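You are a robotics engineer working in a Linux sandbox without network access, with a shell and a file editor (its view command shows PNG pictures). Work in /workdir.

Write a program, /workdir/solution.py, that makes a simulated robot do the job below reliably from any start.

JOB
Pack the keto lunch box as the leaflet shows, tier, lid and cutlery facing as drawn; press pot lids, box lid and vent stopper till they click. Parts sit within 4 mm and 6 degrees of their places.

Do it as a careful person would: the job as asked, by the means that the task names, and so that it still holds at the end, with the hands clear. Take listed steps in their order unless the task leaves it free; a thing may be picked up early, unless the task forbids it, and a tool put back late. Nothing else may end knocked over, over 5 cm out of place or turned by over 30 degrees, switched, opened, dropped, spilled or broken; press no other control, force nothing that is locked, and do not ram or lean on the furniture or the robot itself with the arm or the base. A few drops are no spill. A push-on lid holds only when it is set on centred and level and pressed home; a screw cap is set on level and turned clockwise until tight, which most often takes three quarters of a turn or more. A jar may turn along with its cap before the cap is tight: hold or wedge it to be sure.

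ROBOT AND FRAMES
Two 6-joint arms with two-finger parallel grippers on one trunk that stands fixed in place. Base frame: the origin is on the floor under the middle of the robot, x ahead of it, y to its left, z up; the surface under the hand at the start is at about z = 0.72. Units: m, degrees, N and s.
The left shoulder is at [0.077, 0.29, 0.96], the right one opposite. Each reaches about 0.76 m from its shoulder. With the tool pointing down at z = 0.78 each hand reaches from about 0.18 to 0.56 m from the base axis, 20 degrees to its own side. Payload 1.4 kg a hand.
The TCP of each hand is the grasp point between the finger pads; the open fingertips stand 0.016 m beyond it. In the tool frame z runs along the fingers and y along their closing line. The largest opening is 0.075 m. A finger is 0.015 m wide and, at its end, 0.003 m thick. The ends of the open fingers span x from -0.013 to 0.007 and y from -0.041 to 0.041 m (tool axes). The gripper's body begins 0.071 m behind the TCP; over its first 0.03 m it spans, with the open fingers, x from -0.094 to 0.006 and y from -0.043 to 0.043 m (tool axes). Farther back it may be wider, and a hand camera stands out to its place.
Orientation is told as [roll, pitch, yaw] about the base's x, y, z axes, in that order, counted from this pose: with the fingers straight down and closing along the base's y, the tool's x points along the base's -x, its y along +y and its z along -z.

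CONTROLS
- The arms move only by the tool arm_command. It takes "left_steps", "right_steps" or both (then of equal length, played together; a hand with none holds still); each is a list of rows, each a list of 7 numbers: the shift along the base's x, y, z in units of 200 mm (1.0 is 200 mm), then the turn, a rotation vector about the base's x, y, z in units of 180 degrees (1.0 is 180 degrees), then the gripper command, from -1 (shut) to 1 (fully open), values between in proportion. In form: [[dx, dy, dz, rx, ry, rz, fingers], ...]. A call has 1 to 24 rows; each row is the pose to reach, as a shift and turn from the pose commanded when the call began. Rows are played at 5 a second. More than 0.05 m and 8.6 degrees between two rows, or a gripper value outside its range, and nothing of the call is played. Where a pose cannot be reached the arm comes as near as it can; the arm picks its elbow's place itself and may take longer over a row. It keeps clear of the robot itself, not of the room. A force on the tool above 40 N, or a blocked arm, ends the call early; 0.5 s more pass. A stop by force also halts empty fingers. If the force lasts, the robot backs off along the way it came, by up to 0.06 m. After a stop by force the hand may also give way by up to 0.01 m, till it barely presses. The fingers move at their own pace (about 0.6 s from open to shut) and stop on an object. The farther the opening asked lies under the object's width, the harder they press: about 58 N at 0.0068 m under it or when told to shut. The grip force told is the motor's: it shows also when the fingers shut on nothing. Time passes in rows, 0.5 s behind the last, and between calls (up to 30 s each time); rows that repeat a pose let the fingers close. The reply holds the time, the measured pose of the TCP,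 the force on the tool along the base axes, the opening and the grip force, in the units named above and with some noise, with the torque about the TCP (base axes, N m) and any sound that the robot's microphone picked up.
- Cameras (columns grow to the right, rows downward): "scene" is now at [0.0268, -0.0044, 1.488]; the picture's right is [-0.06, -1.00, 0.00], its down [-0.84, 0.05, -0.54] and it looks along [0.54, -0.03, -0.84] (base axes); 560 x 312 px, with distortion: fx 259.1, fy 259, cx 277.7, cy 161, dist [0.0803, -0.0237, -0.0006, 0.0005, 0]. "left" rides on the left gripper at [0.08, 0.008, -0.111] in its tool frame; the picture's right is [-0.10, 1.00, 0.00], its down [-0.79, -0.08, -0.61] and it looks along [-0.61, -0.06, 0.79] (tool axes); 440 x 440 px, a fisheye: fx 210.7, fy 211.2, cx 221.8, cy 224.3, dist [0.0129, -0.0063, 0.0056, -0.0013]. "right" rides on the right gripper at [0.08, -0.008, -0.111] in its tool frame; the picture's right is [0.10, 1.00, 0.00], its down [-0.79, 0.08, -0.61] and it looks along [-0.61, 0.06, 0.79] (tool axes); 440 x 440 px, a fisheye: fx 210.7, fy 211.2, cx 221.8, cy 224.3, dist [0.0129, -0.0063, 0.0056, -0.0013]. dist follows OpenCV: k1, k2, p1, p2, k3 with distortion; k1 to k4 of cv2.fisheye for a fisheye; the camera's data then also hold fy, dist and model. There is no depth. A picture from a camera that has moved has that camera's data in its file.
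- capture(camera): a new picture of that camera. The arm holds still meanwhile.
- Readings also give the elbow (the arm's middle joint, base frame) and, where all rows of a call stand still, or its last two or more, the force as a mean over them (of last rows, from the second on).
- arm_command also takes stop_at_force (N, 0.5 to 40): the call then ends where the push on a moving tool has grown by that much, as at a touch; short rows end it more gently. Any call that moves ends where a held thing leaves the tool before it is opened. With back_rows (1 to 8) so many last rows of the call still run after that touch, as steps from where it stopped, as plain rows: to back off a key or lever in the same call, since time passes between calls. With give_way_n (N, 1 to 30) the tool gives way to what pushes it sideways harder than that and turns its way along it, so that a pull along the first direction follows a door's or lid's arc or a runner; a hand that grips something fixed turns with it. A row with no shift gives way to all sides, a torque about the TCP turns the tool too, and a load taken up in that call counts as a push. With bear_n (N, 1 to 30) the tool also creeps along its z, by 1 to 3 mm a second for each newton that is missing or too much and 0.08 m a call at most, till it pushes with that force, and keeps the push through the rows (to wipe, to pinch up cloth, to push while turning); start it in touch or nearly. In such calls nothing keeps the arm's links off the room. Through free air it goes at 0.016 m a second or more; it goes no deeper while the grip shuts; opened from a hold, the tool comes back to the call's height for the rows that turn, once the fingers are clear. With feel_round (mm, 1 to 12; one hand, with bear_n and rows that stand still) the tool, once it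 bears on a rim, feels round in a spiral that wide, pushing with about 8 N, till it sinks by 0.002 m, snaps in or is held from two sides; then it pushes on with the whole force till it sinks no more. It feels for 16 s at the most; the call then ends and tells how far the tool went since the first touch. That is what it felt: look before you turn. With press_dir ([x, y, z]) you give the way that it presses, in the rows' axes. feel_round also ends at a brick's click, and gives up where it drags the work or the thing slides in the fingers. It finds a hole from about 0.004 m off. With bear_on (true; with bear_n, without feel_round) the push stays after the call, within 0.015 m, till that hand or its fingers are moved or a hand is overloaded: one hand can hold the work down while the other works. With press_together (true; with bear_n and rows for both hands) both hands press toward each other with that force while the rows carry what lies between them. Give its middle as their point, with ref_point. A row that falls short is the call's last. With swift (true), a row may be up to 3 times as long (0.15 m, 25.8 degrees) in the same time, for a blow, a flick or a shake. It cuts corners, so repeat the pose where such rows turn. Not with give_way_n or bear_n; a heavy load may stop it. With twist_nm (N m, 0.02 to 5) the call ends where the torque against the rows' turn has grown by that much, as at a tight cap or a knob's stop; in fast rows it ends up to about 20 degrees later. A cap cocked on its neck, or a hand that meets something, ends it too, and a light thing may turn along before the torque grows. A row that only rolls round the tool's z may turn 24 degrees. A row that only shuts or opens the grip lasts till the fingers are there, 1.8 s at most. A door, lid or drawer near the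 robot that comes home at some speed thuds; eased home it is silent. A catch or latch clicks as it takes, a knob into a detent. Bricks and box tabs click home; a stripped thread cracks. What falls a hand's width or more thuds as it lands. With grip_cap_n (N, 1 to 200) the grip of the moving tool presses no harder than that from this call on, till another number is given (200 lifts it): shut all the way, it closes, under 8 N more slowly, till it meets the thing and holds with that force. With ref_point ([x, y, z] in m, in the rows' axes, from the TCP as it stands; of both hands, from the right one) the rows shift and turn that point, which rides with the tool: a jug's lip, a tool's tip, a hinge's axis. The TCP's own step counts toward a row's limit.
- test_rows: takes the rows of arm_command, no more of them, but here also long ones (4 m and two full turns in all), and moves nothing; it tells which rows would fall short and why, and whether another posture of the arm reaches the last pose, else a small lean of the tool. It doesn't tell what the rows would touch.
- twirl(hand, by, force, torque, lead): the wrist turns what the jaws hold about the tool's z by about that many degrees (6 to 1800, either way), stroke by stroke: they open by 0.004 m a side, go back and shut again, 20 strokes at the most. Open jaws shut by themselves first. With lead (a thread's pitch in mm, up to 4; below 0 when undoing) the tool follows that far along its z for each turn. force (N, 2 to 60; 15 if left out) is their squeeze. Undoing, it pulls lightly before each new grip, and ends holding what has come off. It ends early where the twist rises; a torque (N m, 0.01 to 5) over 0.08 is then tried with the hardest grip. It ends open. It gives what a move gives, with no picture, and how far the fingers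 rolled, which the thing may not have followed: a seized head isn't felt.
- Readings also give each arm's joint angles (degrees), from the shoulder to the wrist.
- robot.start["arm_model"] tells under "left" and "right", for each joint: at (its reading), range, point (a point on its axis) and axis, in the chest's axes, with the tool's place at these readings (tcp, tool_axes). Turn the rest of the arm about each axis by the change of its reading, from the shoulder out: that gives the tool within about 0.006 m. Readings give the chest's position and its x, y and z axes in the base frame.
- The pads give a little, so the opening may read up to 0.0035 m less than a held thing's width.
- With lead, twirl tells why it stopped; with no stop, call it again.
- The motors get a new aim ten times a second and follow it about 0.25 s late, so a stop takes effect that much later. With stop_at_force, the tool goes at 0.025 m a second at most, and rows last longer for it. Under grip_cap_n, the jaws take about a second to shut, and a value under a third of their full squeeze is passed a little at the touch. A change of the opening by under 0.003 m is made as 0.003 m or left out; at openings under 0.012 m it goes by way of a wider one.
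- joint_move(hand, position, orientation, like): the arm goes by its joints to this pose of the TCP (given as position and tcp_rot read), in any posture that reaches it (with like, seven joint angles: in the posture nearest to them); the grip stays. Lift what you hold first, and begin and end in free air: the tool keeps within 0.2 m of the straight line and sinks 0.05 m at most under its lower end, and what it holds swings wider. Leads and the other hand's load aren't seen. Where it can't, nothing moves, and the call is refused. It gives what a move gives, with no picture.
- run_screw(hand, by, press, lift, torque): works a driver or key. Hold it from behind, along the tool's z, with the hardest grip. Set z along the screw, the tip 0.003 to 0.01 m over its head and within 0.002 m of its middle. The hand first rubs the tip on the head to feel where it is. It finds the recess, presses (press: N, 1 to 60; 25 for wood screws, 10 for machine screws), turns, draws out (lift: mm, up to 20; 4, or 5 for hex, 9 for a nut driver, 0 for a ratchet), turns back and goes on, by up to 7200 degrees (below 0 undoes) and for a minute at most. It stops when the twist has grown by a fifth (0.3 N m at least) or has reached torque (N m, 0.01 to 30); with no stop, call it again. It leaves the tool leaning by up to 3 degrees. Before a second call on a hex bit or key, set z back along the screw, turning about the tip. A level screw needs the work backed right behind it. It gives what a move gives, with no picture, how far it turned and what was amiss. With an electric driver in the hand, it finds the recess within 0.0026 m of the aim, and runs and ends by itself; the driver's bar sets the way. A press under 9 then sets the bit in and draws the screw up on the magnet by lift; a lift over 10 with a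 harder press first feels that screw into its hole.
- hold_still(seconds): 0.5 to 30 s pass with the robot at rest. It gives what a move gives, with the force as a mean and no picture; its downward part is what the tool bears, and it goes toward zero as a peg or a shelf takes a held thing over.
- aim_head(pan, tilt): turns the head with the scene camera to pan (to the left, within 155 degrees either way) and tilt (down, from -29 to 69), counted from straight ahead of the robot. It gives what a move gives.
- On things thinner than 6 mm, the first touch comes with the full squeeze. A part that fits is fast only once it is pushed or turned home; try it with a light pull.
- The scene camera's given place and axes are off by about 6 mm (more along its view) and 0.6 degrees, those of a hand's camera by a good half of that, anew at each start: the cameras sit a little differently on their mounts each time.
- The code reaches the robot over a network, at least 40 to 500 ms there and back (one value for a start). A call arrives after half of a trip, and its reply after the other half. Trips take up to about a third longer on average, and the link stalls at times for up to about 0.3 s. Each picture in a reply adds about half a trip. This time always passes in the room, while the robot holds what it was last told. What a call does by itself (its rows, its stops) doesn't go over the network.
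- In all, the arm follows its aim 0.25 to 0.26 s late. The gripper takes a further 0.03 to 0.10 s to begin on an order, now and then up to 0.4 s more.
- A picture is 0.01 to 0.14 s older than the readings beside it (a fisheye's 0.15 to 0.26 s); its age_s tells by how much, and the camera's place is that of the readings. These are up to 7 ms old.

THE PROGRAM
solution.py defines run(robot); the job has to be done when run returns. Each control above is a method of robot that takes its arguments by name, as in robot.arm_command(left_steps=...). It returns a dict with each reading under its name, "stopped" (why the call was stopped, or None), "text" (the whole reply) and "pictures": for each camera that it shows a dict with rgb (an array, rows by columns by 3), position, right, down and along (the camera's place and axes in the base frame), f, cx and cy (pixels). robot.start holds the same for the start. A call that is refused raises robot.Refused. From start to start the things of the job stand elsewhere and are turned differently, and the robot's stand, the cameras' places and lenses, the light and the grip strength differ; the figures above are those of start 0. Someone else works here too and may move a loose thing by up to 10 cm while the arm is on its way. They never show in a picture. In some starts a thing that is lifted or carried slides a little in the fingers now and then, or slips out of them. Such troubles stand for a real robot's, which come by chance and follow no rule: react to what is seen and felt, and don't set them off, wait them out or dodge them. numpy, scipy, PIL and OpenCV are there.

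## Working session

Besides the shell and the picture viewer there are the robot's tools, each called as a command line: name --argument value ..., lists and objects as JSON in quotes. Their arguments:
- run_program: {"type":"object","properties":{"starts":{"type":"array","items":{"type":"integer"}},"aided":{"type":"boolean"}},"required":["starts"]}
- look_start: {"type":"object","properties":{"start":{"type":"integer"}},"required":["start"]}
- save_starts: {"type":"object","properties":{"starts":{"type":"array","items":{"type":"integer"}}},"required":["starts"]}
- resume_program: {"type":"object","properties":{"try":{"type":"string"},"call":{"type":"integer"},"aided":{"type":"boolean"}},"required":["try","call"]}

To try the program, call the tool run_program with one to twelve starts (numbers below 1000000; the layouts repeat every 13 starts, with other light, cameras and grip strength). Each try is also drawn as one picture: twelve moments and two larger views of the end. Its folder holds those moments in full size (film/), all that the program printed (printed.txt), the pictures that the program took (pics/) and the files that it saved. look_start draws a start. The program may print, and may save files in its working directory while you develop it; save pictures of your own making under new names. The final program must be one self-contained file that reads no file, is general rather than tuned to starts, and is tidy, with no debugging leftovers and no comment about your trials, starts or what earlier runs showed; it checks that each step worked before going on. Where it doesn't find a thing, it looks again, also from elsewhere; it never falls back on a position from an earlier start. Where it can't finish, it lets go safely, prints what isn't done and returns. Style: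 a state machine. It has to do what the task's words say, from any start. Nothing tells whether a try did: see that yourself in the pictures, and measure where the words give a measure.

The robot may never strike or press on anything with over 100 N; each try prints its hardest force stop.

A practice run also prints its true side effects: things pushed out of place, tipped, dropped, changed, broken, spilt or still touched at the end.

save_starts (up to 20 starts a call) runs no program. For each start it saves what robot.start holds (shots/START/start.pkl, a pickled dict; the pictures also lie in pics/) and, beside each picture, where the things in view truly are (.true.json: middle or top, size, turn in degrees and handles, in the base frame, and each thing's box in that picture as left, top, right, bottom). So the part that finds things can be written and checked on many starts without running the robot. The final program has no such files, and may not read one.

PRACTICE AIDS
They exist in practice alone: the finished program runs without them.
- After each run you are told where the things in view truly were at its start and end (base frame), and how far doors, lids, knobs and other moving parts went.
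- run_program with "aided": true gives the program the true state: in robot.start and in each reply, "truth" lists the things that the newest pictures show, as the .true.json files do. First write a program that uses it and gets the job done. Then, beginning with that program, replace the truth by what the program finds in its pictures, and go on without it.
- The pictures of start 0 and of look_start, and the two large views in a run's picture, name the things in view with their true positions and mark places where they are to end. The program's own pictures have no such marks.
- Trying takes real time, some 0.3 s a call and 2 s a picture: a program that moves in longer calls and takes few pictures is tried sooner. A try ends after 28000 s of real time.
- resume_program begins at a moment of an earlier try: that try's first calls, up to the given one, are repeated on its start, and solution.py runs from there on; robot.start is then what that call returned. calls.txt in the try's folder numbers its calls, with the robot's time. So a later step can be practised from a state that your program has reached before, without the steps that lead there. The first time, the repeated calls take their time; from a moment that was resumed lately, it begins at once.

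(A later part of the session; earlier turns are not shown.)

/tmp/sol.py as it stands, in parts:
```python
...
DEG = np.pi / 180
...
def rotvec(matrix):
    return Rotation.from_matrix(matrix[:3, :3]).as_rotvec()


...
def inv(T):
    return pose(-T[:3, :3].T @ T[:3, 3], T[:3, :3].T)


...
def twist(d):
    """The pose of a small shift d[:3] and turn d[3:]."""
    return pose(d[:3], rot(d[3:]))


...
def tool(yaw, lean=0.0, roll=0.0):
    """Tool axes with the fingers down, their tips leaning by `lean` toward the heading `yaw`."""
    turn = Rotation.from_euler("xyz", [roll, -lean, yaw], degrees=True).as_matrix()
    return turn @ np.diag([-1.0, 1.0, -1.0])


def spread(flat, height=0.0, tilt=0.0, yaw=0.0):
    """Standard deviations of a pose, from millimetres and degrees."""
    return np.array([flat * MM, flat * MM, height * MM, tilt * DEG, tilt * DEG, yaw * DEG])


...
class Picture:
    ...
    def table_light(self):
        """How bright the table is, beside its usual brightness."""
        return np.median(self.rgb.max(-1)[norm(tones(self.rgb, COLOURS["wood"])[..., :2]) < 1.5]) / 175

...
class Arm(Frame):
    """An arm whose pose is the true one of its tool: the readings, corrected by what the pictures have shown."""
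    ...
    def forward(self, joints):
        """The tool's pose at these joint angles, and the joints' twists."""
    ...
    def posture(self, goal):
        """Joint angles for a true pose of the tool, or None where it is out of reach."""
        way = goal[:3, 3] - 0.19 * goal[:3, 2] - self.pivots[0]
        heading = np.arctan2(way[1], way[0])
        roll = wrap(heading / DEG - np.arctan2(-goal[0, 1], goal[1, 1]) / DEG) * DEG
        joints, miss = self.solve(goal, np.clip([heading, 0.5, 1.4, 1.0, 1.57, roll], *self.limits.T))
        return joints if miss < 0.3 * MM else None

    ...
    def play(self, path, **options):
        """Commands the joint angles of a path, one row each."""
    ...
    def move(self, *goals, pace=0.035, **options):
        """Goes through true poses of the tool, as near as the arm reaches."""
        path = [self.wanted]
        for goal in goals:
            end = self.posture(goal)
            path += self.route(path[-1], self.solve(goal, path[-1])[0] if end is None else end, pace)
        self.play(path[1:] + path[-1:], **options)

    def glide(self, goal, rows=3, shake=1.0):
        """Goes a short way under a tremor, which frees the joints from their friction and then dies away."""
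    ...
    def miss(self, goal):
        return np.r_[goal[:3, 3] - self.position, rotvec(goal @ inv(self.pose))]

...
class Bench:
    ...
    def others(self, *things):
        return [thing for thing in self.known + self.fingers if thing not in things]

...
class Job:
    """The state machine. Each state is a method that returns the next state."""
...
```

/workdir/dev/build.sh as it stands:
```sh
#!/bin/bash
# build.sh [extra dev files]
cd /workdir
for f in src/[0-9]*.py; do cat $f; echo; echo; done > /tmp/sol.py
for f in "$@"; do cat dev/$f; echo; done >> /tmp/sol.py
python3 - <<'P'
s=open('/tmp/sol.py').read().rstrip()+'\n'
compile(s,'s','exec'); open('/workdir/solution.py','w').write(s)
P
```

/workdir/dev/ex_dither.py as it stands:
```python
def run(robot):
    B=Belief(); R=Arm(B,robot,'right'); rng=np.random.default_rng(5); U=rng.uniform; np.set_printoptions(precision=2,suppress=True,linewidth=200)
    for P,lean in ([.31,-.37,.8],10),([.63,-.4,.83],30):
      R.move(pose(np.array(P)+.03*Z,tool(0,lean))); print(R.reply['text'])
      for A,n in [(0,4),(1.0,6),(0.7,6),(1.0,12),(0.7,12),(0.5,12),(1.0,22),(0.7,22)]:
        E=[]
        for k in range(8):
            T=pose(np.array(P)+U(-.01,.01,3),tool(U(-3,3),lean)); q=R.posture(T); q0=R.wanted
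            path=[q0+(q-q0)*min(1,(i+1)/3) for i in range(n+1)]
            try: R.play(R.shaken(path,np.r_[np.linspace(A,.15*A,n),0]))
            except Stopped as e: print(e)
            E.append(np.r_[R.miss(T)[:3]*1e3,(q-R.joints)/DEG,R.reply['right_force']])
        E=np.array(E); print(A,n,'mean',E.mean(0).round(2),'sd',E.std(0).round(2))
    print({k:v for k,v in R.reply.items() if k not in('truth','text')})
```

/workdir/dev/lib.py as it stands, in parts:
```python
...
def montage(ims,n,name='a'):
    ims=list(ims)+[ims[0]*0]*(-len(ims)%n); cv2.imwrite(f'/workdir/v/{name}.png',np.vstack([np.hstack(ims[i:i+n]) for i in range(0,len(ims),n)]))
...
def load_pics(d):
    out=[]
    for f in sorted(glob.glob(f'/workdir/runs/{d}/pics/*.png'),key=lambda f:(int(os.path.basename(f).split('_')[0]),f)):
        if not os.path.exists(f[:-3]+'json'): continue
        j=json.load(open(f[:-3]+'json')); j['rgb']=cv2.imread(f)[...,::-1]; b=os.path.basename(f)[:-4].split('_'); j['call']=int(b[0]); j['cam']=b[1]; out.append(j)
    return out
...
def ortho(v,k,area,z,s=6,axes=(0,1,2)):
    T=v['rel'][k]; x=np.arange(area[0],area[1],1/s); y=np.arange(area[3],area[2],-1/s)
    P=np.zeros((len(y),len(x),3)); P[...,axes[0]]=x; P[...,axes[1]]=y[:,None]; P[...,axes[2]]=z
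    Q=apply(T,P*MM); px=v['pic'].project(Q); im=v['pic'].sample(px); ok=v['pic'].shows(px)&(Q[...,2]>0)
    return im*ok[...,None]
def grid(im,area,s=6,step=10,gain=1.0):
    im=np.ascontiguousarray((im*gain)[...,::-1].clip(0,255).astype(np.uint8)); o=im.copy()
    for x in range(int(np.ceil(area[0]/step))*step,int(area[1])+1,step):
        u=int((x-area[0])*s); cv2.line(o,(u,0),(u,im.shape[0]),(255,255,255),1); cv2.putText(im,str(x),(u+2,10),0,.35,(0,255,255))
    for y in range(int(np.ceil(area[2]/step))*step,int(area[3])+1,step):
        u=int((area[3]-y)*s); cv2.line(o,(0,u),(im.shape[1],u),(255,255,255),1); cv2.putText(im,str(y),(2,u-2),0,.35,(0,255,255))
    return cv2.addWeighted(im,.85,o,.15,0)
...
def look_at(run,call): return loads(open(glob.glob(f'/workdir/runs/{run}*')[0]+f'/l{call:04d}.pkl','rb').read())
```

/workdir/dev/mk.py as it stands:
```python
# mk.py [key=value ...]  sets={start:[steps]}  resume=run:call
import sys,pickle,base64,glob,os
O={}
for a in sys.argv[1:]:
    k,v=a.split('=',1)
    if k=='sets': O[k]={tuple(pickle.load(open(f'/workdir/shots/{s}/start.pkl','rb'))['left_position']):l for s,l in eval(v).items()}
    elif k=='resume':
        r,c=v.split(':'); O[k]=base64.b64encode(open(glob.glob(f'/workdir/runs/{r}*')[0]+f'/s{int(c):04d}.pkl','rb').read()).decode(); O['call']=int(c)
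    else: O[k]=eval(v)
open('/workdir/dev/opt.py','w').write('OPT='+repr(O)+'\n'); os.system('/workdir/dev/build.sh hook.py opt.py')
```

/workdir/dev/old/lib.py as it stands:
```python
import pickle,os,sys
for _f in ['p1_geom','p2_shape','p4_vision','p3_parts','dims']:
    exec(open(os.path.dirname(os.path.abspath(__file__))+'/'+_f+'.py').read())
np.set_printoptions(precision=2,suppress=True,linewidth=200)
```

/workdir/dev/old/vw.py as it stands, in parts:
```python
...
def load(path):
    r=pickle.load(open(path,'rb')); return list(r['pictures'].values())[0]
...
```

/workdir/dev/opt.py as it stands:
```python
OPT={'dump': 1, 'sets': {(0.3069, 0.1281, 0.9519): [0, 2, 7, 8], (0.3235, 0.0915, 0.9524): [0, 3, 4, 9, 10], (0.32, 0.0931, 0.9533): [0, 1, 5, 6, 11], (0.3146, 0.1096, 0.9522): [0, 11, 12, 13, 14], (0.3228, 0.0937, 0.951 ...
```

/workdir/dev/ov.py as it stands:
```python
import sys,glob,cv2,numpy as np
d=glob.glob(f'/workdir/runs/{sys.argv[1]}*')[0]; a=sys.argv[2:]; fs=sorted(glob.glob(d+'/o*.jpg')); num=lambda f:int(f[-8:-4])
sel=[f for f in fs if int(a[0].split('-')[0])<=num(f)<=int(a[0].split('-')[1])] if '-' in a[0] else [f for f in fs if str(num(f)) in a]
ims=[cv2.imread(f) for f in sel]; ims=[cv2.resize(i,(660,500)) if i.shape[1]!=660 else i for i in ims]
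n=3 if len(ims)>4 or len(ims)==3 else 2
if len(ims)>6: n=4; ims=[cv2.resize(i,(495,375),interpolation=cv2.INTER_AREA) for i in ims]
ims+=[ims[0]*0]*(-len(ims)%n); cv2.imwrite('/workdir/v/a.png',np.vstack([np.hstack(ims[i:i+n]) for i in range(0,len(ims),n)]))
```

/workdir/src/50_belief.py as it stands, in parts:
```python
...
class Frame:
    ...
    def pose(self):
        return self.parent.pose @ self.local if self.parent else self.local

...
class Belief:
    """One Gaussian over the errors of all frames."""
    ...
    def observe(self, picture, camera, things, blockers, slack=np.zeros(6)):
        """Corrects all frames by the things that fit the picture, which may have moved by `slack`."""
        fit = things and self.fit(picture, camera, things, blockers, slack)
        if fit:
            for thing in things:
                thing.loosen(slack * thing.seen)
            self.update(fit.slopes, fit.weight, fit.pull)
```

```bash
cd /workdir; cat > dev/ex_probe.py <<'E'
import pickle
def run(robot):
    B=Belief(); arms={h:Arm(B,robot,h) for h in('left','right')}; rng=np.random.default_rng(int(robot.start['left_position'][0]*1e4)); D=[]; P=[]
    a=arms['right']; arms['left'].move(Job.PARKS['left']); a.move(pose([.33,-.37,.9],tool(0)))
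    while len(P)<110:
        T=pose([rng.uniform(.22,.36),rng.uniform(-.52,-.15),rng.uniform(.74,.87)],tool(rng.uniform(-70,70),rng.uniform(0,36)))
        q=a.posture(T)
        if q is None: continue
        r=robot.test_rows(right_steps=[[*(T[:3,3]-a.aim[:3,3])/.2,*rotvec(T@inv(a.aim))/np.pi,1]])
        P.append((T,q,r['text']))
    for G in pose([.3,-.37,.86],tool(-30,10)),pose([.61,-.3,.86],tool(0,20)):
        a.move(G); q=a.wanted
        for s in (1,-1,1,-1):
            a.play([q+s*2.5*DEG*np.array([1,1,-1,1,1,1])]*2+[q+s*k*DEG*np.array([1,1,-1,1,1,1]) for k in (2,1.5,1,.5,0,0,0)]); D.append(('dead',G[0,3],s,q-a.joints))
        for k in range(7):
            for amp in (1,1.4,1.9):
                a.glide(G@twist(spread(3,3,.3,.3)*rng.normal(size=6)),3,amp); D.append(('glide',G[0,3],amp,a.wanted-a.joints,a.miss(a.forward(a.wanted)[0])))
    pickle.dump((P,D),open('data.pkl','wb'))
E
dev/build.sh ex_probe.py; python3 - <<'E'
import cv2,numpy as np
L=[(0,44),(0,60),(0,62),(0,67),(0,80),(0,82),(2,54),(2,57),(2,64),(2,81),(3,79),(3,87)]
ims=[cv2.imread(f'runs/014_start{s}/o{c:04d}.jpg')[110:500,90:570] for s,c in L]
cv2.imwrite('v/a.png',np.vstack([np.hstack(ims[i:i+4]) for i in range(0,12,4)]))
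E
```

```text
(no output)
```

View /workdir/v/a.png

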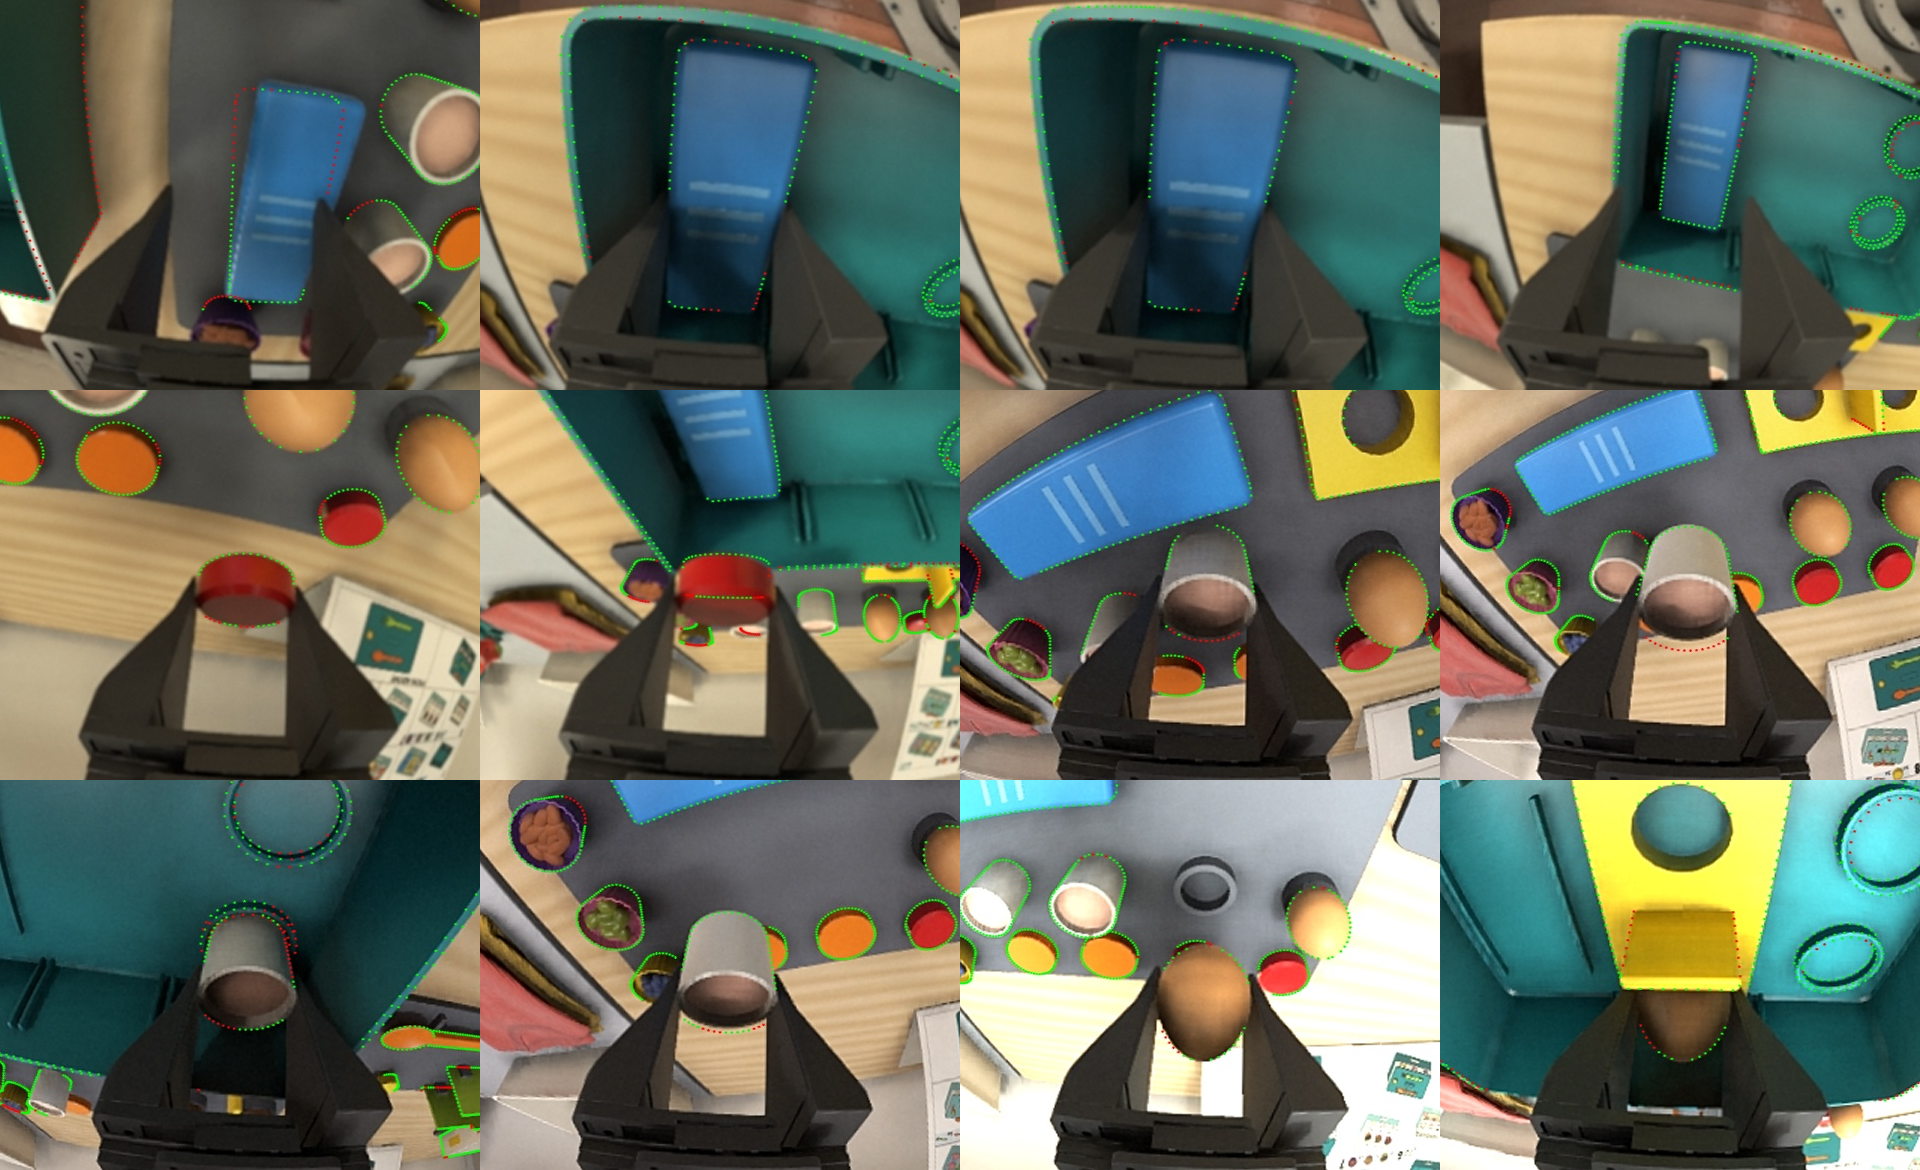

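run_program --starts '[3,5,7]' --aided true

```text
start 3: the program crashed; ended at 197 s after 149 calls; force stops 0; side effects: none; picture: runs/015_start3/film.png
truly, at the start (base frame, m): upper tier middle [0.549, 0.196, 0.752], turned -1.0 degrees; dip pot middle [0.56, -0.394, 0.748], turned -90.0 degrees; hard boiled egg middle [0.56, -0.242, 0.758], turned -90.0 degrees; hard boiled egg middle [0.56, -0.318, 0.758], turned -90.0 degrees; dip pot middle [0.56, -0.47, 0.748], turned -90.0 degrees; waxed cheese round middle [0.637, -0.242, 0.737], turned -90.0 degrees; waxed cheese round middle [0.637, -0.318, 0.737], turned -90.0 degrees; almond cup middle [0.475, -0.56, 0.742], turned -90.0 degrees; lunch fork middle [0.388, 0.028, 0.739], turned -90.0 degrees; lunch spoon middle [0.388, -0.128, 0.739], turned -90.0 degrees; divider middle [0.446, 0.002, 0.758], turned -90.0 degrees; divider middle [0.486, 0.002, 0.758], turned -90.0 degrees; ice pack middle [0.475, -0.442, 0.737], turned 0.0 degrees; egg cradle middle [0.474, -0.28, 0.752], turned 0.0 degrees; olive cup middle [0.555, -0.56, 0.742], turned -90.0 degrees; blueberry cup middle [0.635, -0.56, 0.742], turned -90.0 degrees
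truly, at the end (base frame, m): upper tier middle [0.549, 0.196, 0.752], turned -1.0 degrees; dip pot middle [0.56, -0.394, 0.748], turned -90.0 degrees; hard boiled egg middle [0.56, -0.242, 0.758], turned -90.0 degrees; hard boiled egg middle [0.56, -0.318, 0.758], turned -90.0 degrees; dip pot middle [0.56, -0.47, 0.748], turned -90.0 degrees; waxed cheese round middle [0.637, -0.242, 0.737], turned -90.0 degrees; waxed cheese round middle [0.637, -0.318, 0.737], turned -90.0 degrees; almond cup middle [0.475, -0.56, 0.742], turned -90.0 degrees; lunch fork middle [0.388, 0.028, 0.739], turned -90.0 degrees; lunch spoon middle [0.388, -0.128, 0.739], turned -90.0 degrees; divider middle [0.446, 0.002, 0.758], turned -90.0 degrees; divider middle [0.486, 0.002, 0.758], turned -90.0 degrees; ice pack middle [0.475, -0.442, 0.737], turned 0.0 degrees; egg cradle middle [0.474, -0.28, 0.752], turned 0.0 degrees; olive cup middle [0.555, -0.56, 0.742], turned -90.0 degrees; blueberry cup middle [0.635, -0.56, 0.742], turned -90.0 degrees
Traceback (most recent call last):
  File "solution.py", line 1397, in run
    a.glide(G@twist(spread(3,3,.3,.3)*rng.normal(size=6)),3,amp); D.append(('glide',G[0,3],amp,a.wanted-a.joints,a.miss(a.forward(a.wanted)[0])))
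    ~~~~~~~^^^^^^^^^^^^^^^^^^^^^^^^^^^^^^^^^^^^^^^^^^^^^^^^^^^^^
  File "solution.py", line 828, in glide
    self.play([joints + (-1) ** i * amounts[i] * tremor for i, joints in enumerate(path)])
    ~~~~~~~~~^^^^^^^^^^^^^^^^^^^^^^^^^^^^^^^^^^^^^^^^^^^^^^^^^^^^^^^^^^^^^^^^^^^^^^^^^^^^^
  File "solution.py", line 775, in play
    reply = self.robot.arm_command(**{self.side + "_steps": np.array(rows).tolist()}, **options)
Refused: row 3 steps farther than a row can; nothing moved

start 5: the program crashed; ended at 200 s after 146 calls; force stops 0; side effects: none; picture: runs/015_start5/film.png
truly, at the start (base frame, m): upper tier middle [0.579, 0.209, 0.752], turned 4.0 degrees; dip pot middle [0.56, -0.394, 0.748], turned -90.0 degrees; hard boiled egg middle [0.56, -0.242, 0.758], turned -90.0 degrees; hard boiled egg middle [0.56, -0.318, 0.758], turned -90.0 degrees; dip pot middle [0.56, -0.47, 0.748], turned -90.0 degrees; waxed cheese round middle [0.637, -0.242, 0.737], turned -90.0 degrees; waxed cheese round middle [0.637, -0.318, 0.737], turned -90.0 degrees; almond cup middle [0.475, -0.56, 0.742], turned -90.0 degrees; lunch fork middle [0.388, 0.028, 0.739], turned -90.0 degrees; lunch spoon middle [0.388, -0.128, 0.739], turned -90.0 degrees; divider middle [0.446, 0.002, 0.758], turned -90.0 degrees; divider middle [0.486, 0.002, 0.758], turned -90.0 degrees; ice pack middle [0.475, -0.442, 0.737], turned 0.0 degrees; egg cradle middle [0.474, -0.28, 0.752], turned 0.0 degrees; olive cup middle [0.555, -0.56, 0.742], turned -90.0 degrees; blueberry cup middle [0.635, -0.56, 0.742], turned -90.0 degrees
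truly, at the end (base frame, m): upper tier middle [0.579, 0.209, 0.752], turned 4.0 degrees; dip pot middle [0.56, -0.394, 0.748], turned -90.0 degrees; hard boiled egg middle [0.56, -0.242, 0.758], turned -90.0 degrees; hard boiled egg middle [0.56, -0.318, 0.758], turned -90.0 degrees; dip pot middle [0.56, -0.47, 0.748], turned -90.0 degrees; waxed cheese round middle [0.637, -0.242, 0.737], turned -90.0 degrees; waxed cheese round middle [0.637, -0.318, 0.737], turned -90.0 degrees; almond cup middle [0.475, -0.56, 0.742], turned -90.0 degrees; lunch fork middle [0.388, 0.028, 0.739], turned -90.0 degrees; lunch spoon middle [0.388, -0.128, 0.739], turned -90.0 degrees; divider middle [0.446, 0.002, 0.758], turned -90.0 degrees; divider middle [0.486, 0.002, 0.758], turned -90.0 degrees; ice pack middle [0.475, -0.442, 0.737], turned 0.0 degrees; egg cradle middle [0.474, -0.28, 0.752], turned 0.0 degrees; olive cup middle [0.555, -0.56, 0.742], turned -90.0 degrees; blueberry cup middle [0.635, -0.56, 0.742], turned -90.0 degrees
Traceback (most recent call last):
  File "solution.py", line 1397, in run
    a.glide(G@twist(spread(3,3,.3,.3)*rng.normal(size=6)),3,amp); D.append(('glide',G[0,3],amp,a.wanted-a.joints,a.miss(a.forward(a.wanted)[0])))
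    ~~~~~~~^^^^^^^^^^^^^^^^^^^^^^^^^^^^^^^^^^^^^^^^^^^^^^^^^^^^^
  File "solution.py", line 828, in glide
    self.play([joints + (-1) ** i * amounts[i] * tremor for i, joints in enumerate(path)])
    ~~~~~~~~~^^^^^^^^^^^^^^^^^^^^^^^^^^^^^^^^^^^^^^^^^^^^^^^^^^^^^^^^^^^^^^^^^^^^^^^^^^^^^
  File "solution.py", line 775, in play
    reply = self.robot.arm_command(**{self.side + "_steps": np.array(rows).tolist()}, **options)
Refused: row 2 steps farther than a row can; nothing moved

start 7: the program crashed; ended at 194 s after 146 calls; force stops 0; side effects: none; picture: runs/015_start7/film.png
truly, at the start (base frame, m): upper tier middle [0.579, 0.209, 0.752], turned -2.0 degrees; dip pot middle [0.56, -0.394, 0.748], turned -90.0 degrees; hard boiled egg middle [0.56, -0.242, 0.758], turned -90.0 degrees; hard boiled egg middle [0.56, -0.318, 0.758], turned -90.0 degrees; dip pot middle [0.56, -0.47, 0.748], turned -90.0 degrees; waxed cheese round middle [0.637, -0.242, 0.737], turned -90.0 degrees; waxed cheese round middle [0.637, -0.318, 0.737], turned -90.0 degrees; almond cup middle [0.475, -0.56, 0.742], turned -90.0 degrees; lunch fork middle [0.388, 0.028, 0.739], turned -90.0 degrees; lunch spoon middle [0.388, -0.128, 0.739], turned -90.0 degrees; divider middle [0.446, 0.003, 0.758], turned -90.0 degrees; divider middle [0.486, 0.003, 0.758], turned -90.0 degrees; ice pack middle [0.475, -0.442, 0.737], turned 0.0 degrees; egg cradle middle [0.474, -0.28, 0.752], turned 0.0 degrees; olive cup middle [0.555, -0.56, 0.742], turned -90.0 degrees; blueberry cup middle [0.635, -0.56, 0.742], turned -90.0 degrees
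truly, at the end (base frame, m): upper tier middle [0.579, 0.209, 0.752], turned -2.0 degrees; dip pot middle [0.56, -0.394, 0.748], turned -90.0 degrees; hard boiled egg middle [0.56, -0.242, 0.758], turned -90.0 degrees; hard boiled egg middle [0.56, -0.318, 0.758], turned -90.0 degrees; dip pot middle [0.56, -0.47, 0.748], turned -90.0 degrees; waxed cheese round middle [0.637, -0.242, 0.737], turned -90.0 degrees; waxed cheese round middle [0.637, -0.318, 0.737], turned -90.0 degrees; almond cup middle [0.475, -0.56, 0.742], turned -90.0 degrees; lunch fork middle [0.388, 0.028, 0.739], turned -90.0 degrees; lunch spoon middle [0.388, -0.128, 0.739], turned -90.0 degrees; divider middle [0.446, 0.003, 0.758], turned -90.0 degrees; divider middle [0.486, 0.003, 0.758], turned -90.0 degrees; ice pack middle [0.475, -0.442, 0.737], turned 0.0 degrees; egg cradle middle [0.474, -0.28, 0.752], turned 0.0 degrees; olive cup middle [0.555, -0.56, 0.742], turned -90.0 degrees; blueberry cup middle [0.635, -0.56, 0.742], turned -90.0 degrees
Traceback (most recent call last):
  File "solution.py", line 1397, in run
    a.glide(G@twist(spread(3,3,.3,.3)*rng.normal(size=6)),3,amp); D.append(('glide',G[0,3],amp,a.wanted-a.joints,a.miss(a.forward(a.wanted)[0])))
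    ~~~~~~~^^^^^^^^^^^^^^^^^^^^^^^^^^^^^^^^^^^^^^^^^^^^^^^^^^^^^
  File "solution.py", line 828, in glide
    self.play([joints + (-1) ** i * amounts[i] * tremor for i, joints in enumerate(path)])
    ~~~~~~~~~^^^^^^^^^^^^^^^^^^^^^^^^^^^^^^^^^^^^^^^^^^^^^^^^^^^^^^^^^^^^^^^^^^^^^^^^^^^^^
  File "solution.py", line 775, in play
    reply = self.robot.arm_command(**{self.side + "_steps": np.array(rows).tolist()}, **options)
Refused: row 2 steps farther than a row can; nothing moved
```

```bash
cd /workdir/dev; cat > t7.py <<'E'
from lib import *
for r in ('014_start3','014_start0','014_start5'):
    P=load_pics(r); print(r,[ (p['cam'][0],round(float(Picture(p).table_light()),2)) for p in P][:22])
ims=[]
for r,c in ('014_start3',87),('014_start3',85),('014_start3',92),('014_start3',65),('014_start2',59),('014_start2',69),('014_start2',83),('014_start3',41):
    J,st,tr=look_at(r,c); b=J.bench; box=J.root; b.belief.observe(b.picture,b.camera,[box],b.others(box))
    T=inv(b.camera.pose)@box.pose; v=dict(rel=[T],pic=b.picture); area=(35,125,-78,78); print(inv(T)[:3,3]*1e3)
    im=ortho(v,0,area,4,5); ims.append(grid(im,area,5,10,150/np.percentile(im,85)))
montage(ims,4)
E
python3 t7.py
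```

```text
014_start3 [('l', 1.35), ('r', 0.8), ('s', 1.3), ('s', 1.34), ('l', 1.28), ('l', 1.3), ('r', 1.15), ('r', 1.33), ('r', 1.26), ('r', 1.06), ('r', 0.91), ('r', 0.73), ('r', 1.05), ('r', 0.59), ('r', 0.54), ('r', 0.56), ('r', 0.54), ('r', 0.53), ('r', 0.55), ('r', 1.18), ('r', 1.01), ('r', 1.0)]
014_start0 [('l', 0.83), ('r', 1.23), ('s', 0.98), ('s', 0.98), ('l', 0.86), ('l', 0.91), ('r', 1.18), ('r', 1.2), ('r', 1.02), ('r', 0.96), ('r', 0.89), ('r', 0.85), ('r', 1.02), ('r', 1.06), ('r', 1.06), ('r', 1.13), ('r', 1.11), ('r', 1.03), ('r', 0.85), ('r', 1.01), ('r', 1.1), ('r', 1.17)]
014_start5 [('l', 1.02), ('r', 1.38), ('s', 0.99), ('s', 1.05), ('l', 1.02), ('l', 1.15), ('r', 1.4), ('r', 1.38), ('r', 1.19), ('r', 1.23), ('r', 1.35), ('r', 1.23), ('r', 0.98), ('r', 1.27), ('r', 1.14)]
[ -2.71 -80.63 111.05]
[ -2.14 -80.72 121.17]
[ -5.17 -85.65 188.95]
[-80.29 -10.24 221.25]
[-58.54 -69.12 221.23]
[-58.93 -73.31 201.02]
[ -57.52 -143.96  209.91]
[ 126.38 -133.09  172.15]
```

View /workdir/v/a.png

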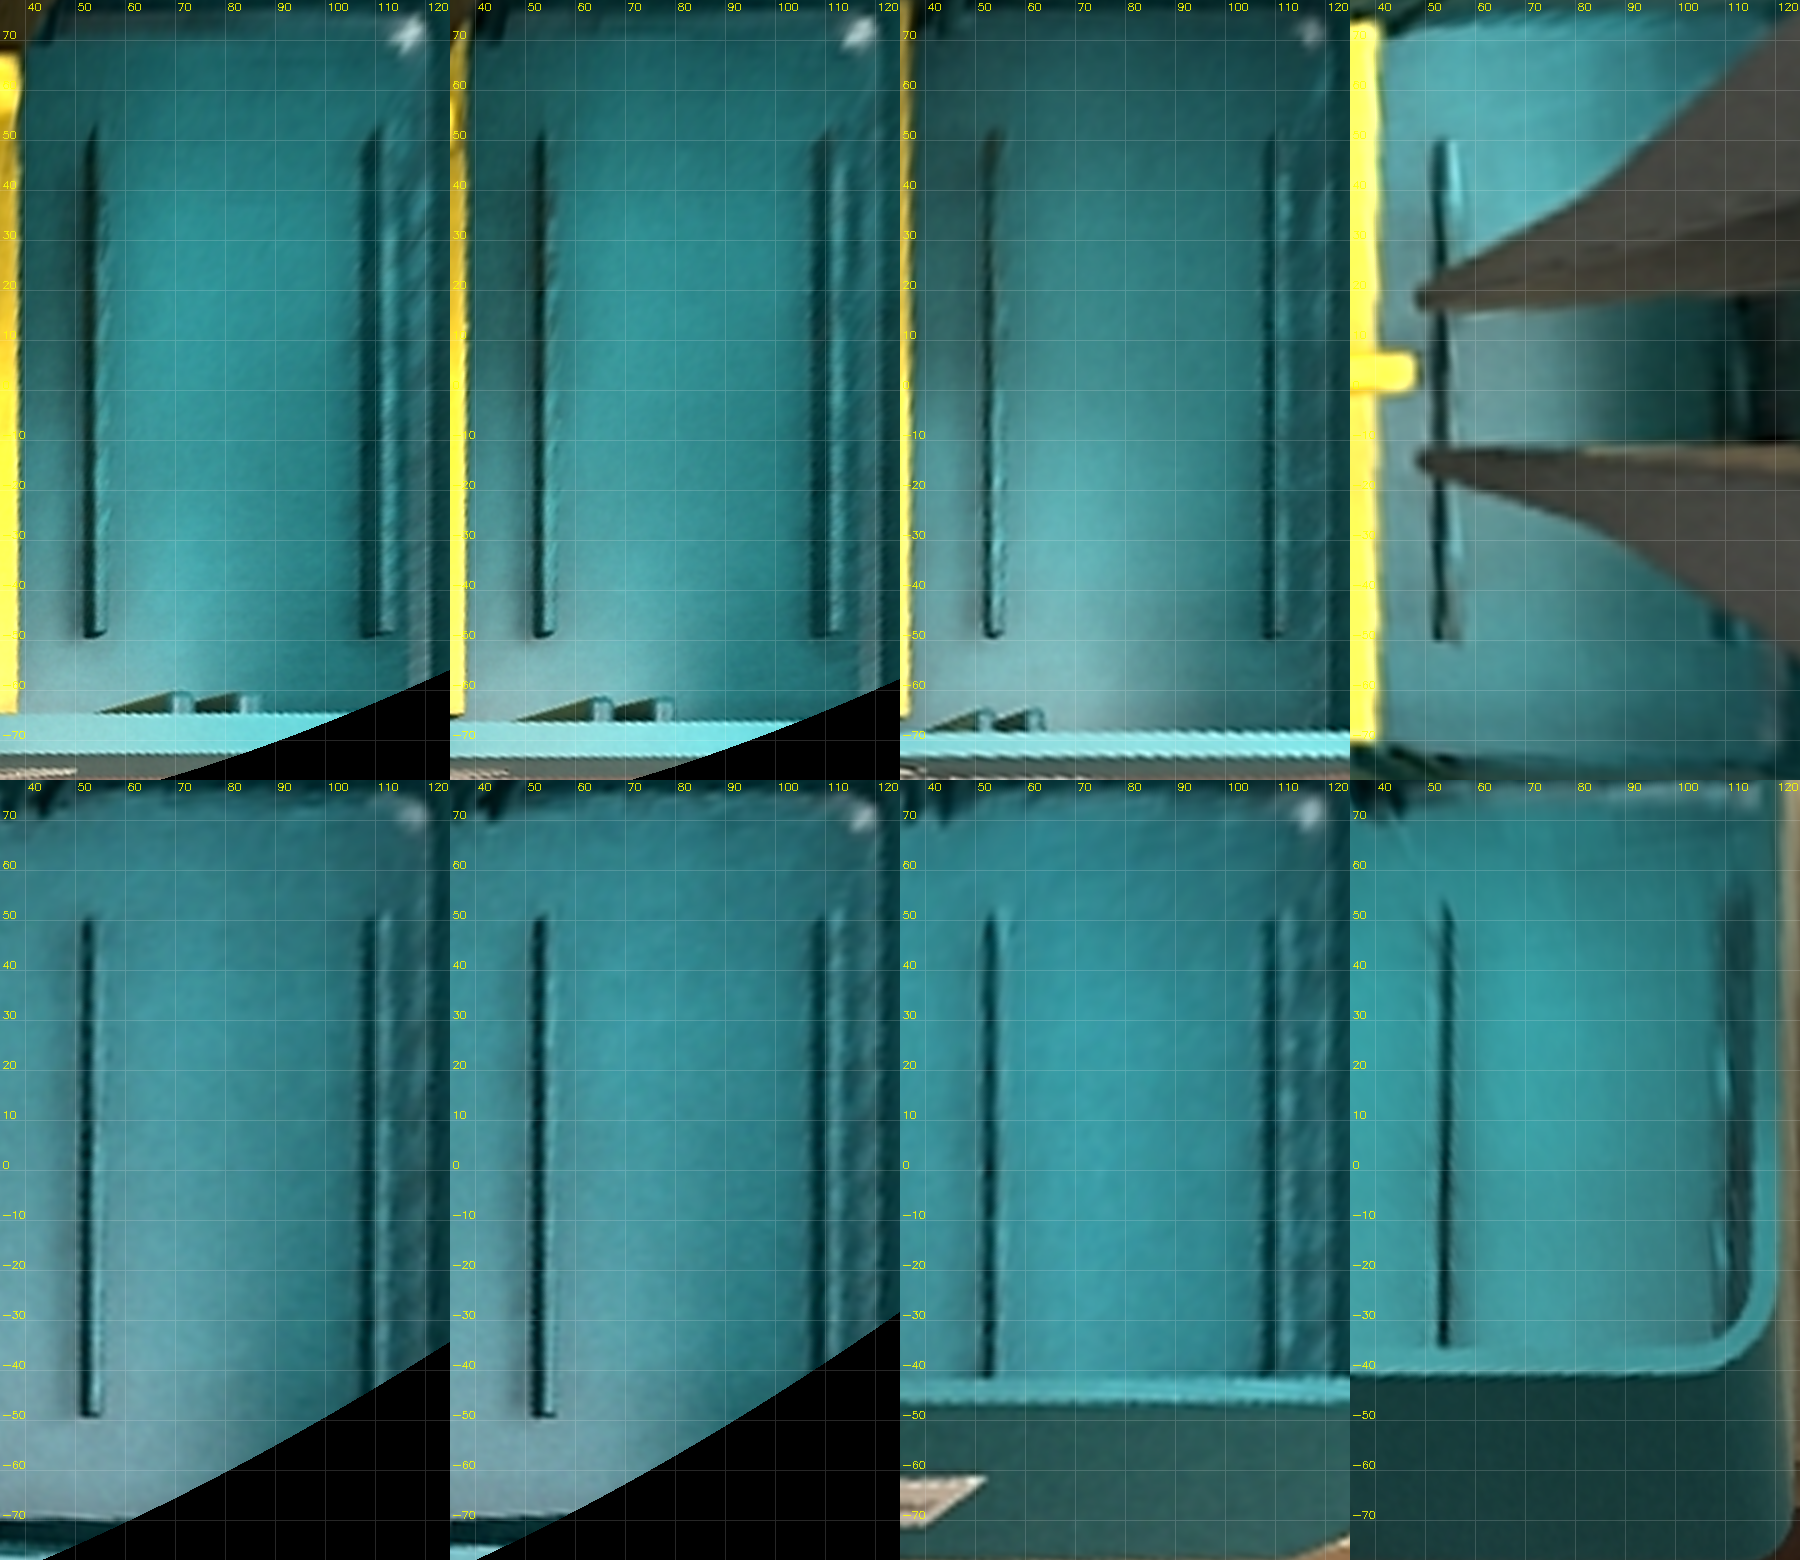

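```bash
cd /workdir; python3 - <<'E'
s=open('dev/ex_probe.py').read()
a=s.index('        for k in range(7)'); 
s=s[:a]+'''        for k in range(8):
            for n,amp in enumerate(([1,1,1,1,1,1],[1.5,1.25,1.25,1.3,1.3,1.3],[2.1,1,1.5,1.6,1,1])):
                a.FRICTION=Arm.FRICTION*amp
                try: a.glide(G@twist(spread(3,3,.3,.3)*rng.normal(size=6)),3); D.append(('glide',G[0,3],n,a.wanted-a.joints,a.miss(a.forward(a.wanted)[0])))
                except robot.Refused: pass
        pickle.dump((P,D),open('data.pkl','wb'))
'''
open('dev/ex_probe.py','w').write(s)
E
dev/build.sh ex_probe.py
```

```text
(no output)
```

run_program --starts '[3,5,7]' --aided true

```text
start 3: the program ran to its end; ended at 319 s after 170 calls; force stops 0; side effects: none; picture: runs/016_start3/film.png
truly, at the start (base frame, m): upper tier middle [0.549, 0.196, 0.752], turned -1.0 degrees; dip pot middle [0.56, -0.394, 0.748], turned -90.0 degrees; hard boiled egg middle [0.56, -0.242, 0.758], turned -90.0 degrees; hard boiled egg middle [0.56, -0.318, 0.758], turned -90.0 degrees; dip pot middle [0.56, -0.47, 0.748], turned -90.0 degrees; waxed cheese round middle [0.637, -0.242, 0.737], turned -90.0 degrees; waxed cheese round middle [0.637, -0.318, 0.737], turned -90.0 degrees; almond cup middle [0.475, -0.56, 0.742], turned -90.0 degrees; lunch fork middle [0.388, 0.028, 0.739], turned -90.0 degrees; lunch spoon middle [0.388, -0.128, 0.739], turned -90.0 degrees; divider middle [0.446, 0.002, 0.758], turned -90.0 degrees; divider middle [0.486, 0.002, 0.758], turned -90.0 degrees; ice pack middle [0.475, -0.442, 0.737], turned 0.0 degrees; egg cradle middle [0.474, -0.28, 0.752], turned 0.0 degrees; olive cup middle [0.555, -0.56, 0.742],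 turned -90.0 degrees; blueberry cup middle [0.635, -0.56, 0.742], turned -90.0 degrees
truly, at the end (base frame, m): upper tier middle [0.549, 0.196, 0.752], turned -1.0 degrees; dip pot middle [0.56, -0.394, 0.748], turned -90.0 degrees; hard boiled egg middle [0.56, -0.242, 0.758], turned -90.0 degrees; hard boiled egg middle [0.56, -0.318, 0.758], turned -90.0 degrees; dip pot middle [0.56, -0.47, 0.748], turned -90.0 degrees; waxed cheese round middle [0.637, -0.242, 0.737], turned -90.0 degrees; waxed cheese round middle [0.637, -0.318, 0.737], turned -90.0 degrees; almond cup middle [0.475, -0.56, 0.742], turned -90.0 degrees; lunch fork middle [0.388, 0.028, 0.739], turned -90.0 degrees; lunch spoon middle [0.388, -0.128, 0.739], turned -90.0 degrees; divider middle [0.446, 0.002, 0.758], turned -90.0 degrees; divider middle [0.486, 0.002, 0.758], turned -90.0 degrees; ice pack middle [0.475, -0.442, 0.737], turned 0.0 degrees; egg cradle middle [0.474, -0.28, 0.752], turned 0.0 degrees; olive cup middle [0.555, -0.56, 0.742], turned -90.0 degrees; blueberry cup middle [0.635, -0.56, 0.742], turned -90.0 degrees

start 5: the program ran to its end; ended at 342 s after 170 calls; force stops 0; side effects: none; picture: runs/016_start5/film.png
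truly, at the start (base frame, m): upper tier middle [0.579, 0.209, 0.752], turned 4.0 degrees; dip pot middle [0.56, -0.394, 0.748], turned -90.0 degrees; hard boiled egg middle [0.56, -0.242, 0.758], turned -90.0 degrees; hard boiled egg middle [0.56, -0.318, 0.758], turned -90.0 degrees; dip pot middle [0.56, -0.47, 0.748], turned -90.0 degrees; waxed cheese round middle [0.637, -0.242, 0.737], turned -90.0 degrees; waxed cheese round middle [0.637, -0.318, 0.737], turned -90.0 degrees; almond cup middle [0.475, -0.56, 0.742], turned -90.0 degrees; lunch fork middle [0.388, 0.028, 0.739], turned -90.0 degrees; lunch spoon middle [0.388, -0.128, 0.739], turned -90.0 degrees; divider middle [0.446, 0.002, 0.758], turned -90.0 degrees; divider middle [0.486, 0.002, 0.758], turned -90.0 degrees; ice pack middle [0.475, -0.442, 0.737], turned 0.0 degrees; egg cradle middle [0.474, -0.28, 0.752], turned 0.0 degrees; olive cup middle [0.555, -0.56, 0.742], turned -90.0 degrees; blueberry cup middle [0.635, -0.56, 0.742], turned -90.0 degrees
truly, at the end (base frame, m): upper tier middle [0.579, 0.209, 0.752], turned 4.0 degrees; dip pot middle [0.56, -0.394, 0.748], turned -90.0 degrees; hard boiled egg middle [0.56, -0.242, 0.758], turned -90.0 degrees; hard boiled egg middle [0.56, -0.318, 0.758], turned -90.0 degrees; dip pot middle [0.56, -0.47, 0.748], turned -90.0 degrees; waxed cheese round middle [0.637, -0.242, 0.737], turned -90.0 degrees; waxed cheese round middle [0.637, -0.318, 0.737], turned -90.0 degrees; almond cup middle [0.475, -0.56, 0.742], turned -90.0 degrees; lunch fork middle [0.388, 0.028, 0.739], turned -90.0 degrees; lunch spoon middle [0.388, -0.128, 0.739], turned -90.0 degrees; divider middle [0.446, 0.002, 0.758], turned -90.0 degrees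; divider middle [0.486, 0.002, 0.758], turned -90.0 degrees; ice pack middle [0.475, -0.442, 0.737], turned 0.0 degrees; egg cradle middle [0.474, -0.28, 0.752], turned 0.0 degrees; olive cup middle [0.555, -0.56, 0.742], turned -90.0 degrees; blueberry cup middle [0.635, -0.56, 0.742], turned -90.0 degrees

start 7: the program ran to its end; ended at 335 s after 170 calls; force stops 0; side effects: none; picture: runs/016_start7/film.png
truly, at the start (base frame, m): upper tier middle [0.579, 0.209, 0.752], turned -2.0 degrees; dip pot middle [0.56, -0.394, 0.748], turned -90.0 degrees; hard boiled egg middle [0.56, -0.242, 0.758], turned -90.0 degrees; hard boiled egg middle [0.56, -0.318, 0.758], turned -90.0 degrees; dip pot middle [0.56, -0.47, 0.748], turned -90.0 degrees; waxed cheese round middle [0.637, -0.242, 0.737], turned -90.0 degrees; waxed cheese round middle [0.637, -0.318, 0.737], turned -90.0 degrees; almond cup middle [0.475, -0.56, 0.742], turned -90.0 degrees; lunch fork middle [0.388, 0.028, 0.739], turned -90.0 degrees; lunch spoon middle [0.388, -0.128, 0.739], turned -90.0 degrees; divider middle [0.446, 0.003, 0.758], turned -90.0 degrees; divider middle [0.486, 0.003, 0.758], turned -90.0 degrees; ice pack middle [0.475, -0.442, 0.737], turned 0.0 degrees; egg cradle middle [0.474, -0.28, 0.752], turned 0.0 degrees; olive cup middle [0.555, -0.56, 0.742], turned -90.0 degrees; blueberry cup middle [0.635, -0.56, 0.742], turned -90.0 degrees
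truly, at the end (base frame, m): upper tier middle [0.579, 0.209, 0.752], turned -2.0 degrees; dip pot middle [0.56, -0.394, 0.748], turned -90.0 degrees; hard boiled egg middle [0.56, -0.242, 0.758], turned -90.0 degrees; hard boiled egg middle [0.56, -0.318, 0.758], turned -90.0 degrees; dip pot middle [0.56, -0.47, 0.748], turned -90.0 degrees; waxed cheese round middle [0.637, -0.242, 0.737], turned -90.0 degrees; waxed cheese round middle [0.637, -0.318, 0.737], turned -90.0 degrees; almond cup middle [0.475, -0.56, 0.742], turned -90.0 degrees; lunch fork middle [0.388, 0.028, 0.739], turned -90.0 degrees; lunch spoon middle [0.388, -0.128, 0.739], turned -90.0 degrees; divider middle [0.446, 0.003, 0.758], turned -90.0 degrees; divider middle [0.486, 0.003, 0.758], turned -90.0 degrees; ice pack middle [0.475, -0.442, 0.737], turned 0.0 degrees; egg cradle middle [0.474, -0.28, 0.752], turned 0.0 degrees; olive cup middle [0.555, -0.56, 0.742], turned -90.0 degrees; blueberry cup middle [0.635, -0.56, 0.742], turned -90.0 degrees
```

```bash
cd /workdir/dev; cat > t8.py <<'E'
from lib import *
import re,collections
PP=[]
for i in 3,5,7:
    P,D=pickle.load(open(f'/workdir/runs/016_start{i}/data.pkl','rb')); PP+=P
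    for x in .3,.61:
        d=np.array([r[3]*r[2] for r in D if r[0]=='dead' and r[1]==x])/DEG; print(i,x,'dead',abs(d.mean(0)))
        for n in range(3):
            g=np.array([r[3] for r in D if r[0]=='glide' and r[1]==x and r[2]==n]); m=np.array([r[4] for r in D if r[0]=='glide' and r[1]==x and r[2]==n])
            if len(g): print('   ',n,len(g),'sd',g.std(0)/DEG,'mm',m.std(0)[:3]*1e3,'mean',m.mean(0)[:3]*1e3)
print(collections.Counter(re.sub(r'[\d.]+','#',t)[:170] for _,_,t in PP).most_common(6))
pickle.dump(PP,open('probe.pkl','wb'))
E
python3 t8.py
```

```text
3 0.3 dead [0.27 0.64 0.66 0.55 0.35 0.39]
    0 8 sd [0.05 0.1  0.12 0.09 0.06 0.06] mm [0.55 0.27 0.36] mean [0.87 0.07 0.65]
    1 8 sd [0.09 0.11 0.1  0.08 0.06 0.09] mm [0.52 0.34 0.23] mean [0.38 0.04 0.58]
    2 8 sd [0.08 0.08 0.13 0.09 0.06 0.06] mm [0.71 0.37 0.28] mean [ 1.11 -0.13  0.22]
3 0.61 dead [0.3  1.05 0.56 0.54 0.38 0.38]
    0 8 sd [0.07 0.22 0.26 0.34 0.07 0.12] mm [0.55 0.68 2.33] mean [1.22 0.05 1.16]
    1 8 sd [0.05 0.14 0.15 0.27 0.13 0.12] mm [0.9  0.36 1.59] mean [ 1.07 -0.3   1.71]
    2 8 sd [0.12 0.21 0.35 0.39 0.06 0.09] mm [0.8  1.09 2.44] mean [1.52 0.29 1.1 ]
5 0.3 dead [0.37 0.52 0.51 0.36 0.64 0.47]
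    0 8 sd [0.07 0.1  0.07 0.11 0.07 0.13] mm [0.51 0.29 0.17] mean [ 0.34 -0.18  0.65]
    1 8 sd [0.06 0.04 0.03 0.16 0.08 0.1 ] mm [0.68 0.32 0.13] mean [ 0.64 -0.5   0.57]
    2 8 sd [0.08 0.09 0.09 0.09 0.06 0.12] mm [0.52 0.32 0.22] mean [ 0.51 -0.42  0.62]
5 0.61 dead [0.22 1.21 0.57 0.6  0.4  0.29]
    0 8 sd [0.06 0.11 0.24 0.26 0.05 0.07] mm [0.81 0.55 0.79] mean [ 0.65 -0.36  1.31]
    1 8 sd [0.07 0.15 0.25 0.26 0.1  0.08] mm [0.76 0.48 1.56] mean [ 1.26 -0.25  1.65]
    2 8 sd [0.07 0.21 0.23 0.27 0.06 0.05] mm [0.93 0.58 1.72] mean [ 1.52 -0.42  1.97]
7 0.3 dead [0.41 0.58 0.57 0.48 0.57 0.53]
    0 8 sd [0.05 0.06 0.07 0.09 0.04 0.06] mm [0.49 0.25 0.16] mean [ 0.98 -0.39  0.71]
    1 8 sd [0.12 0.1  0.09 0.1  0.07 0.11] mm [0.45 0.41 0.24] mean [ 1.26 -0.37  0.82]
    2 8 sd [0.07 0.08 0.08 0.1  0.05 0.02] mm [0.58 0.33 0.29] mean [ 0.93 -0.39  0.58]
7 0.61 dead [0.25 0.76 0.12 0.08 0.42 0.27]
    0 8 sd [0.06 0.13 0.41 0.34 0.1  0.09] mm [0.5  0.48 1.18] mean [ 1.36 -0.07  0.08]
    1 8 sd [0.04 0.23 0.29 0.27 0.05 0.08] mm [0.68 0.29 2.23] mean [ 1.14 -0.07  1.49]
    2 8 sd [0.05 0.33 0.54 0.33 0.06 0.03] mm [0.79 0.6  2.14] mean [ 1.9  -0.55  1.9 ]
[('every row is in reach', 296), ("right hand would fall short: row # (row #: the arm would meet the robot's body; short by # m and # degrees; no clear posture reaches the last pose from here; it does with", 33), ("right hand would fall short: row # (row #: the arm would meet the robot's body; short by # m and # degrees; no clear posture reaches the last pose from here)", 1)]
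```

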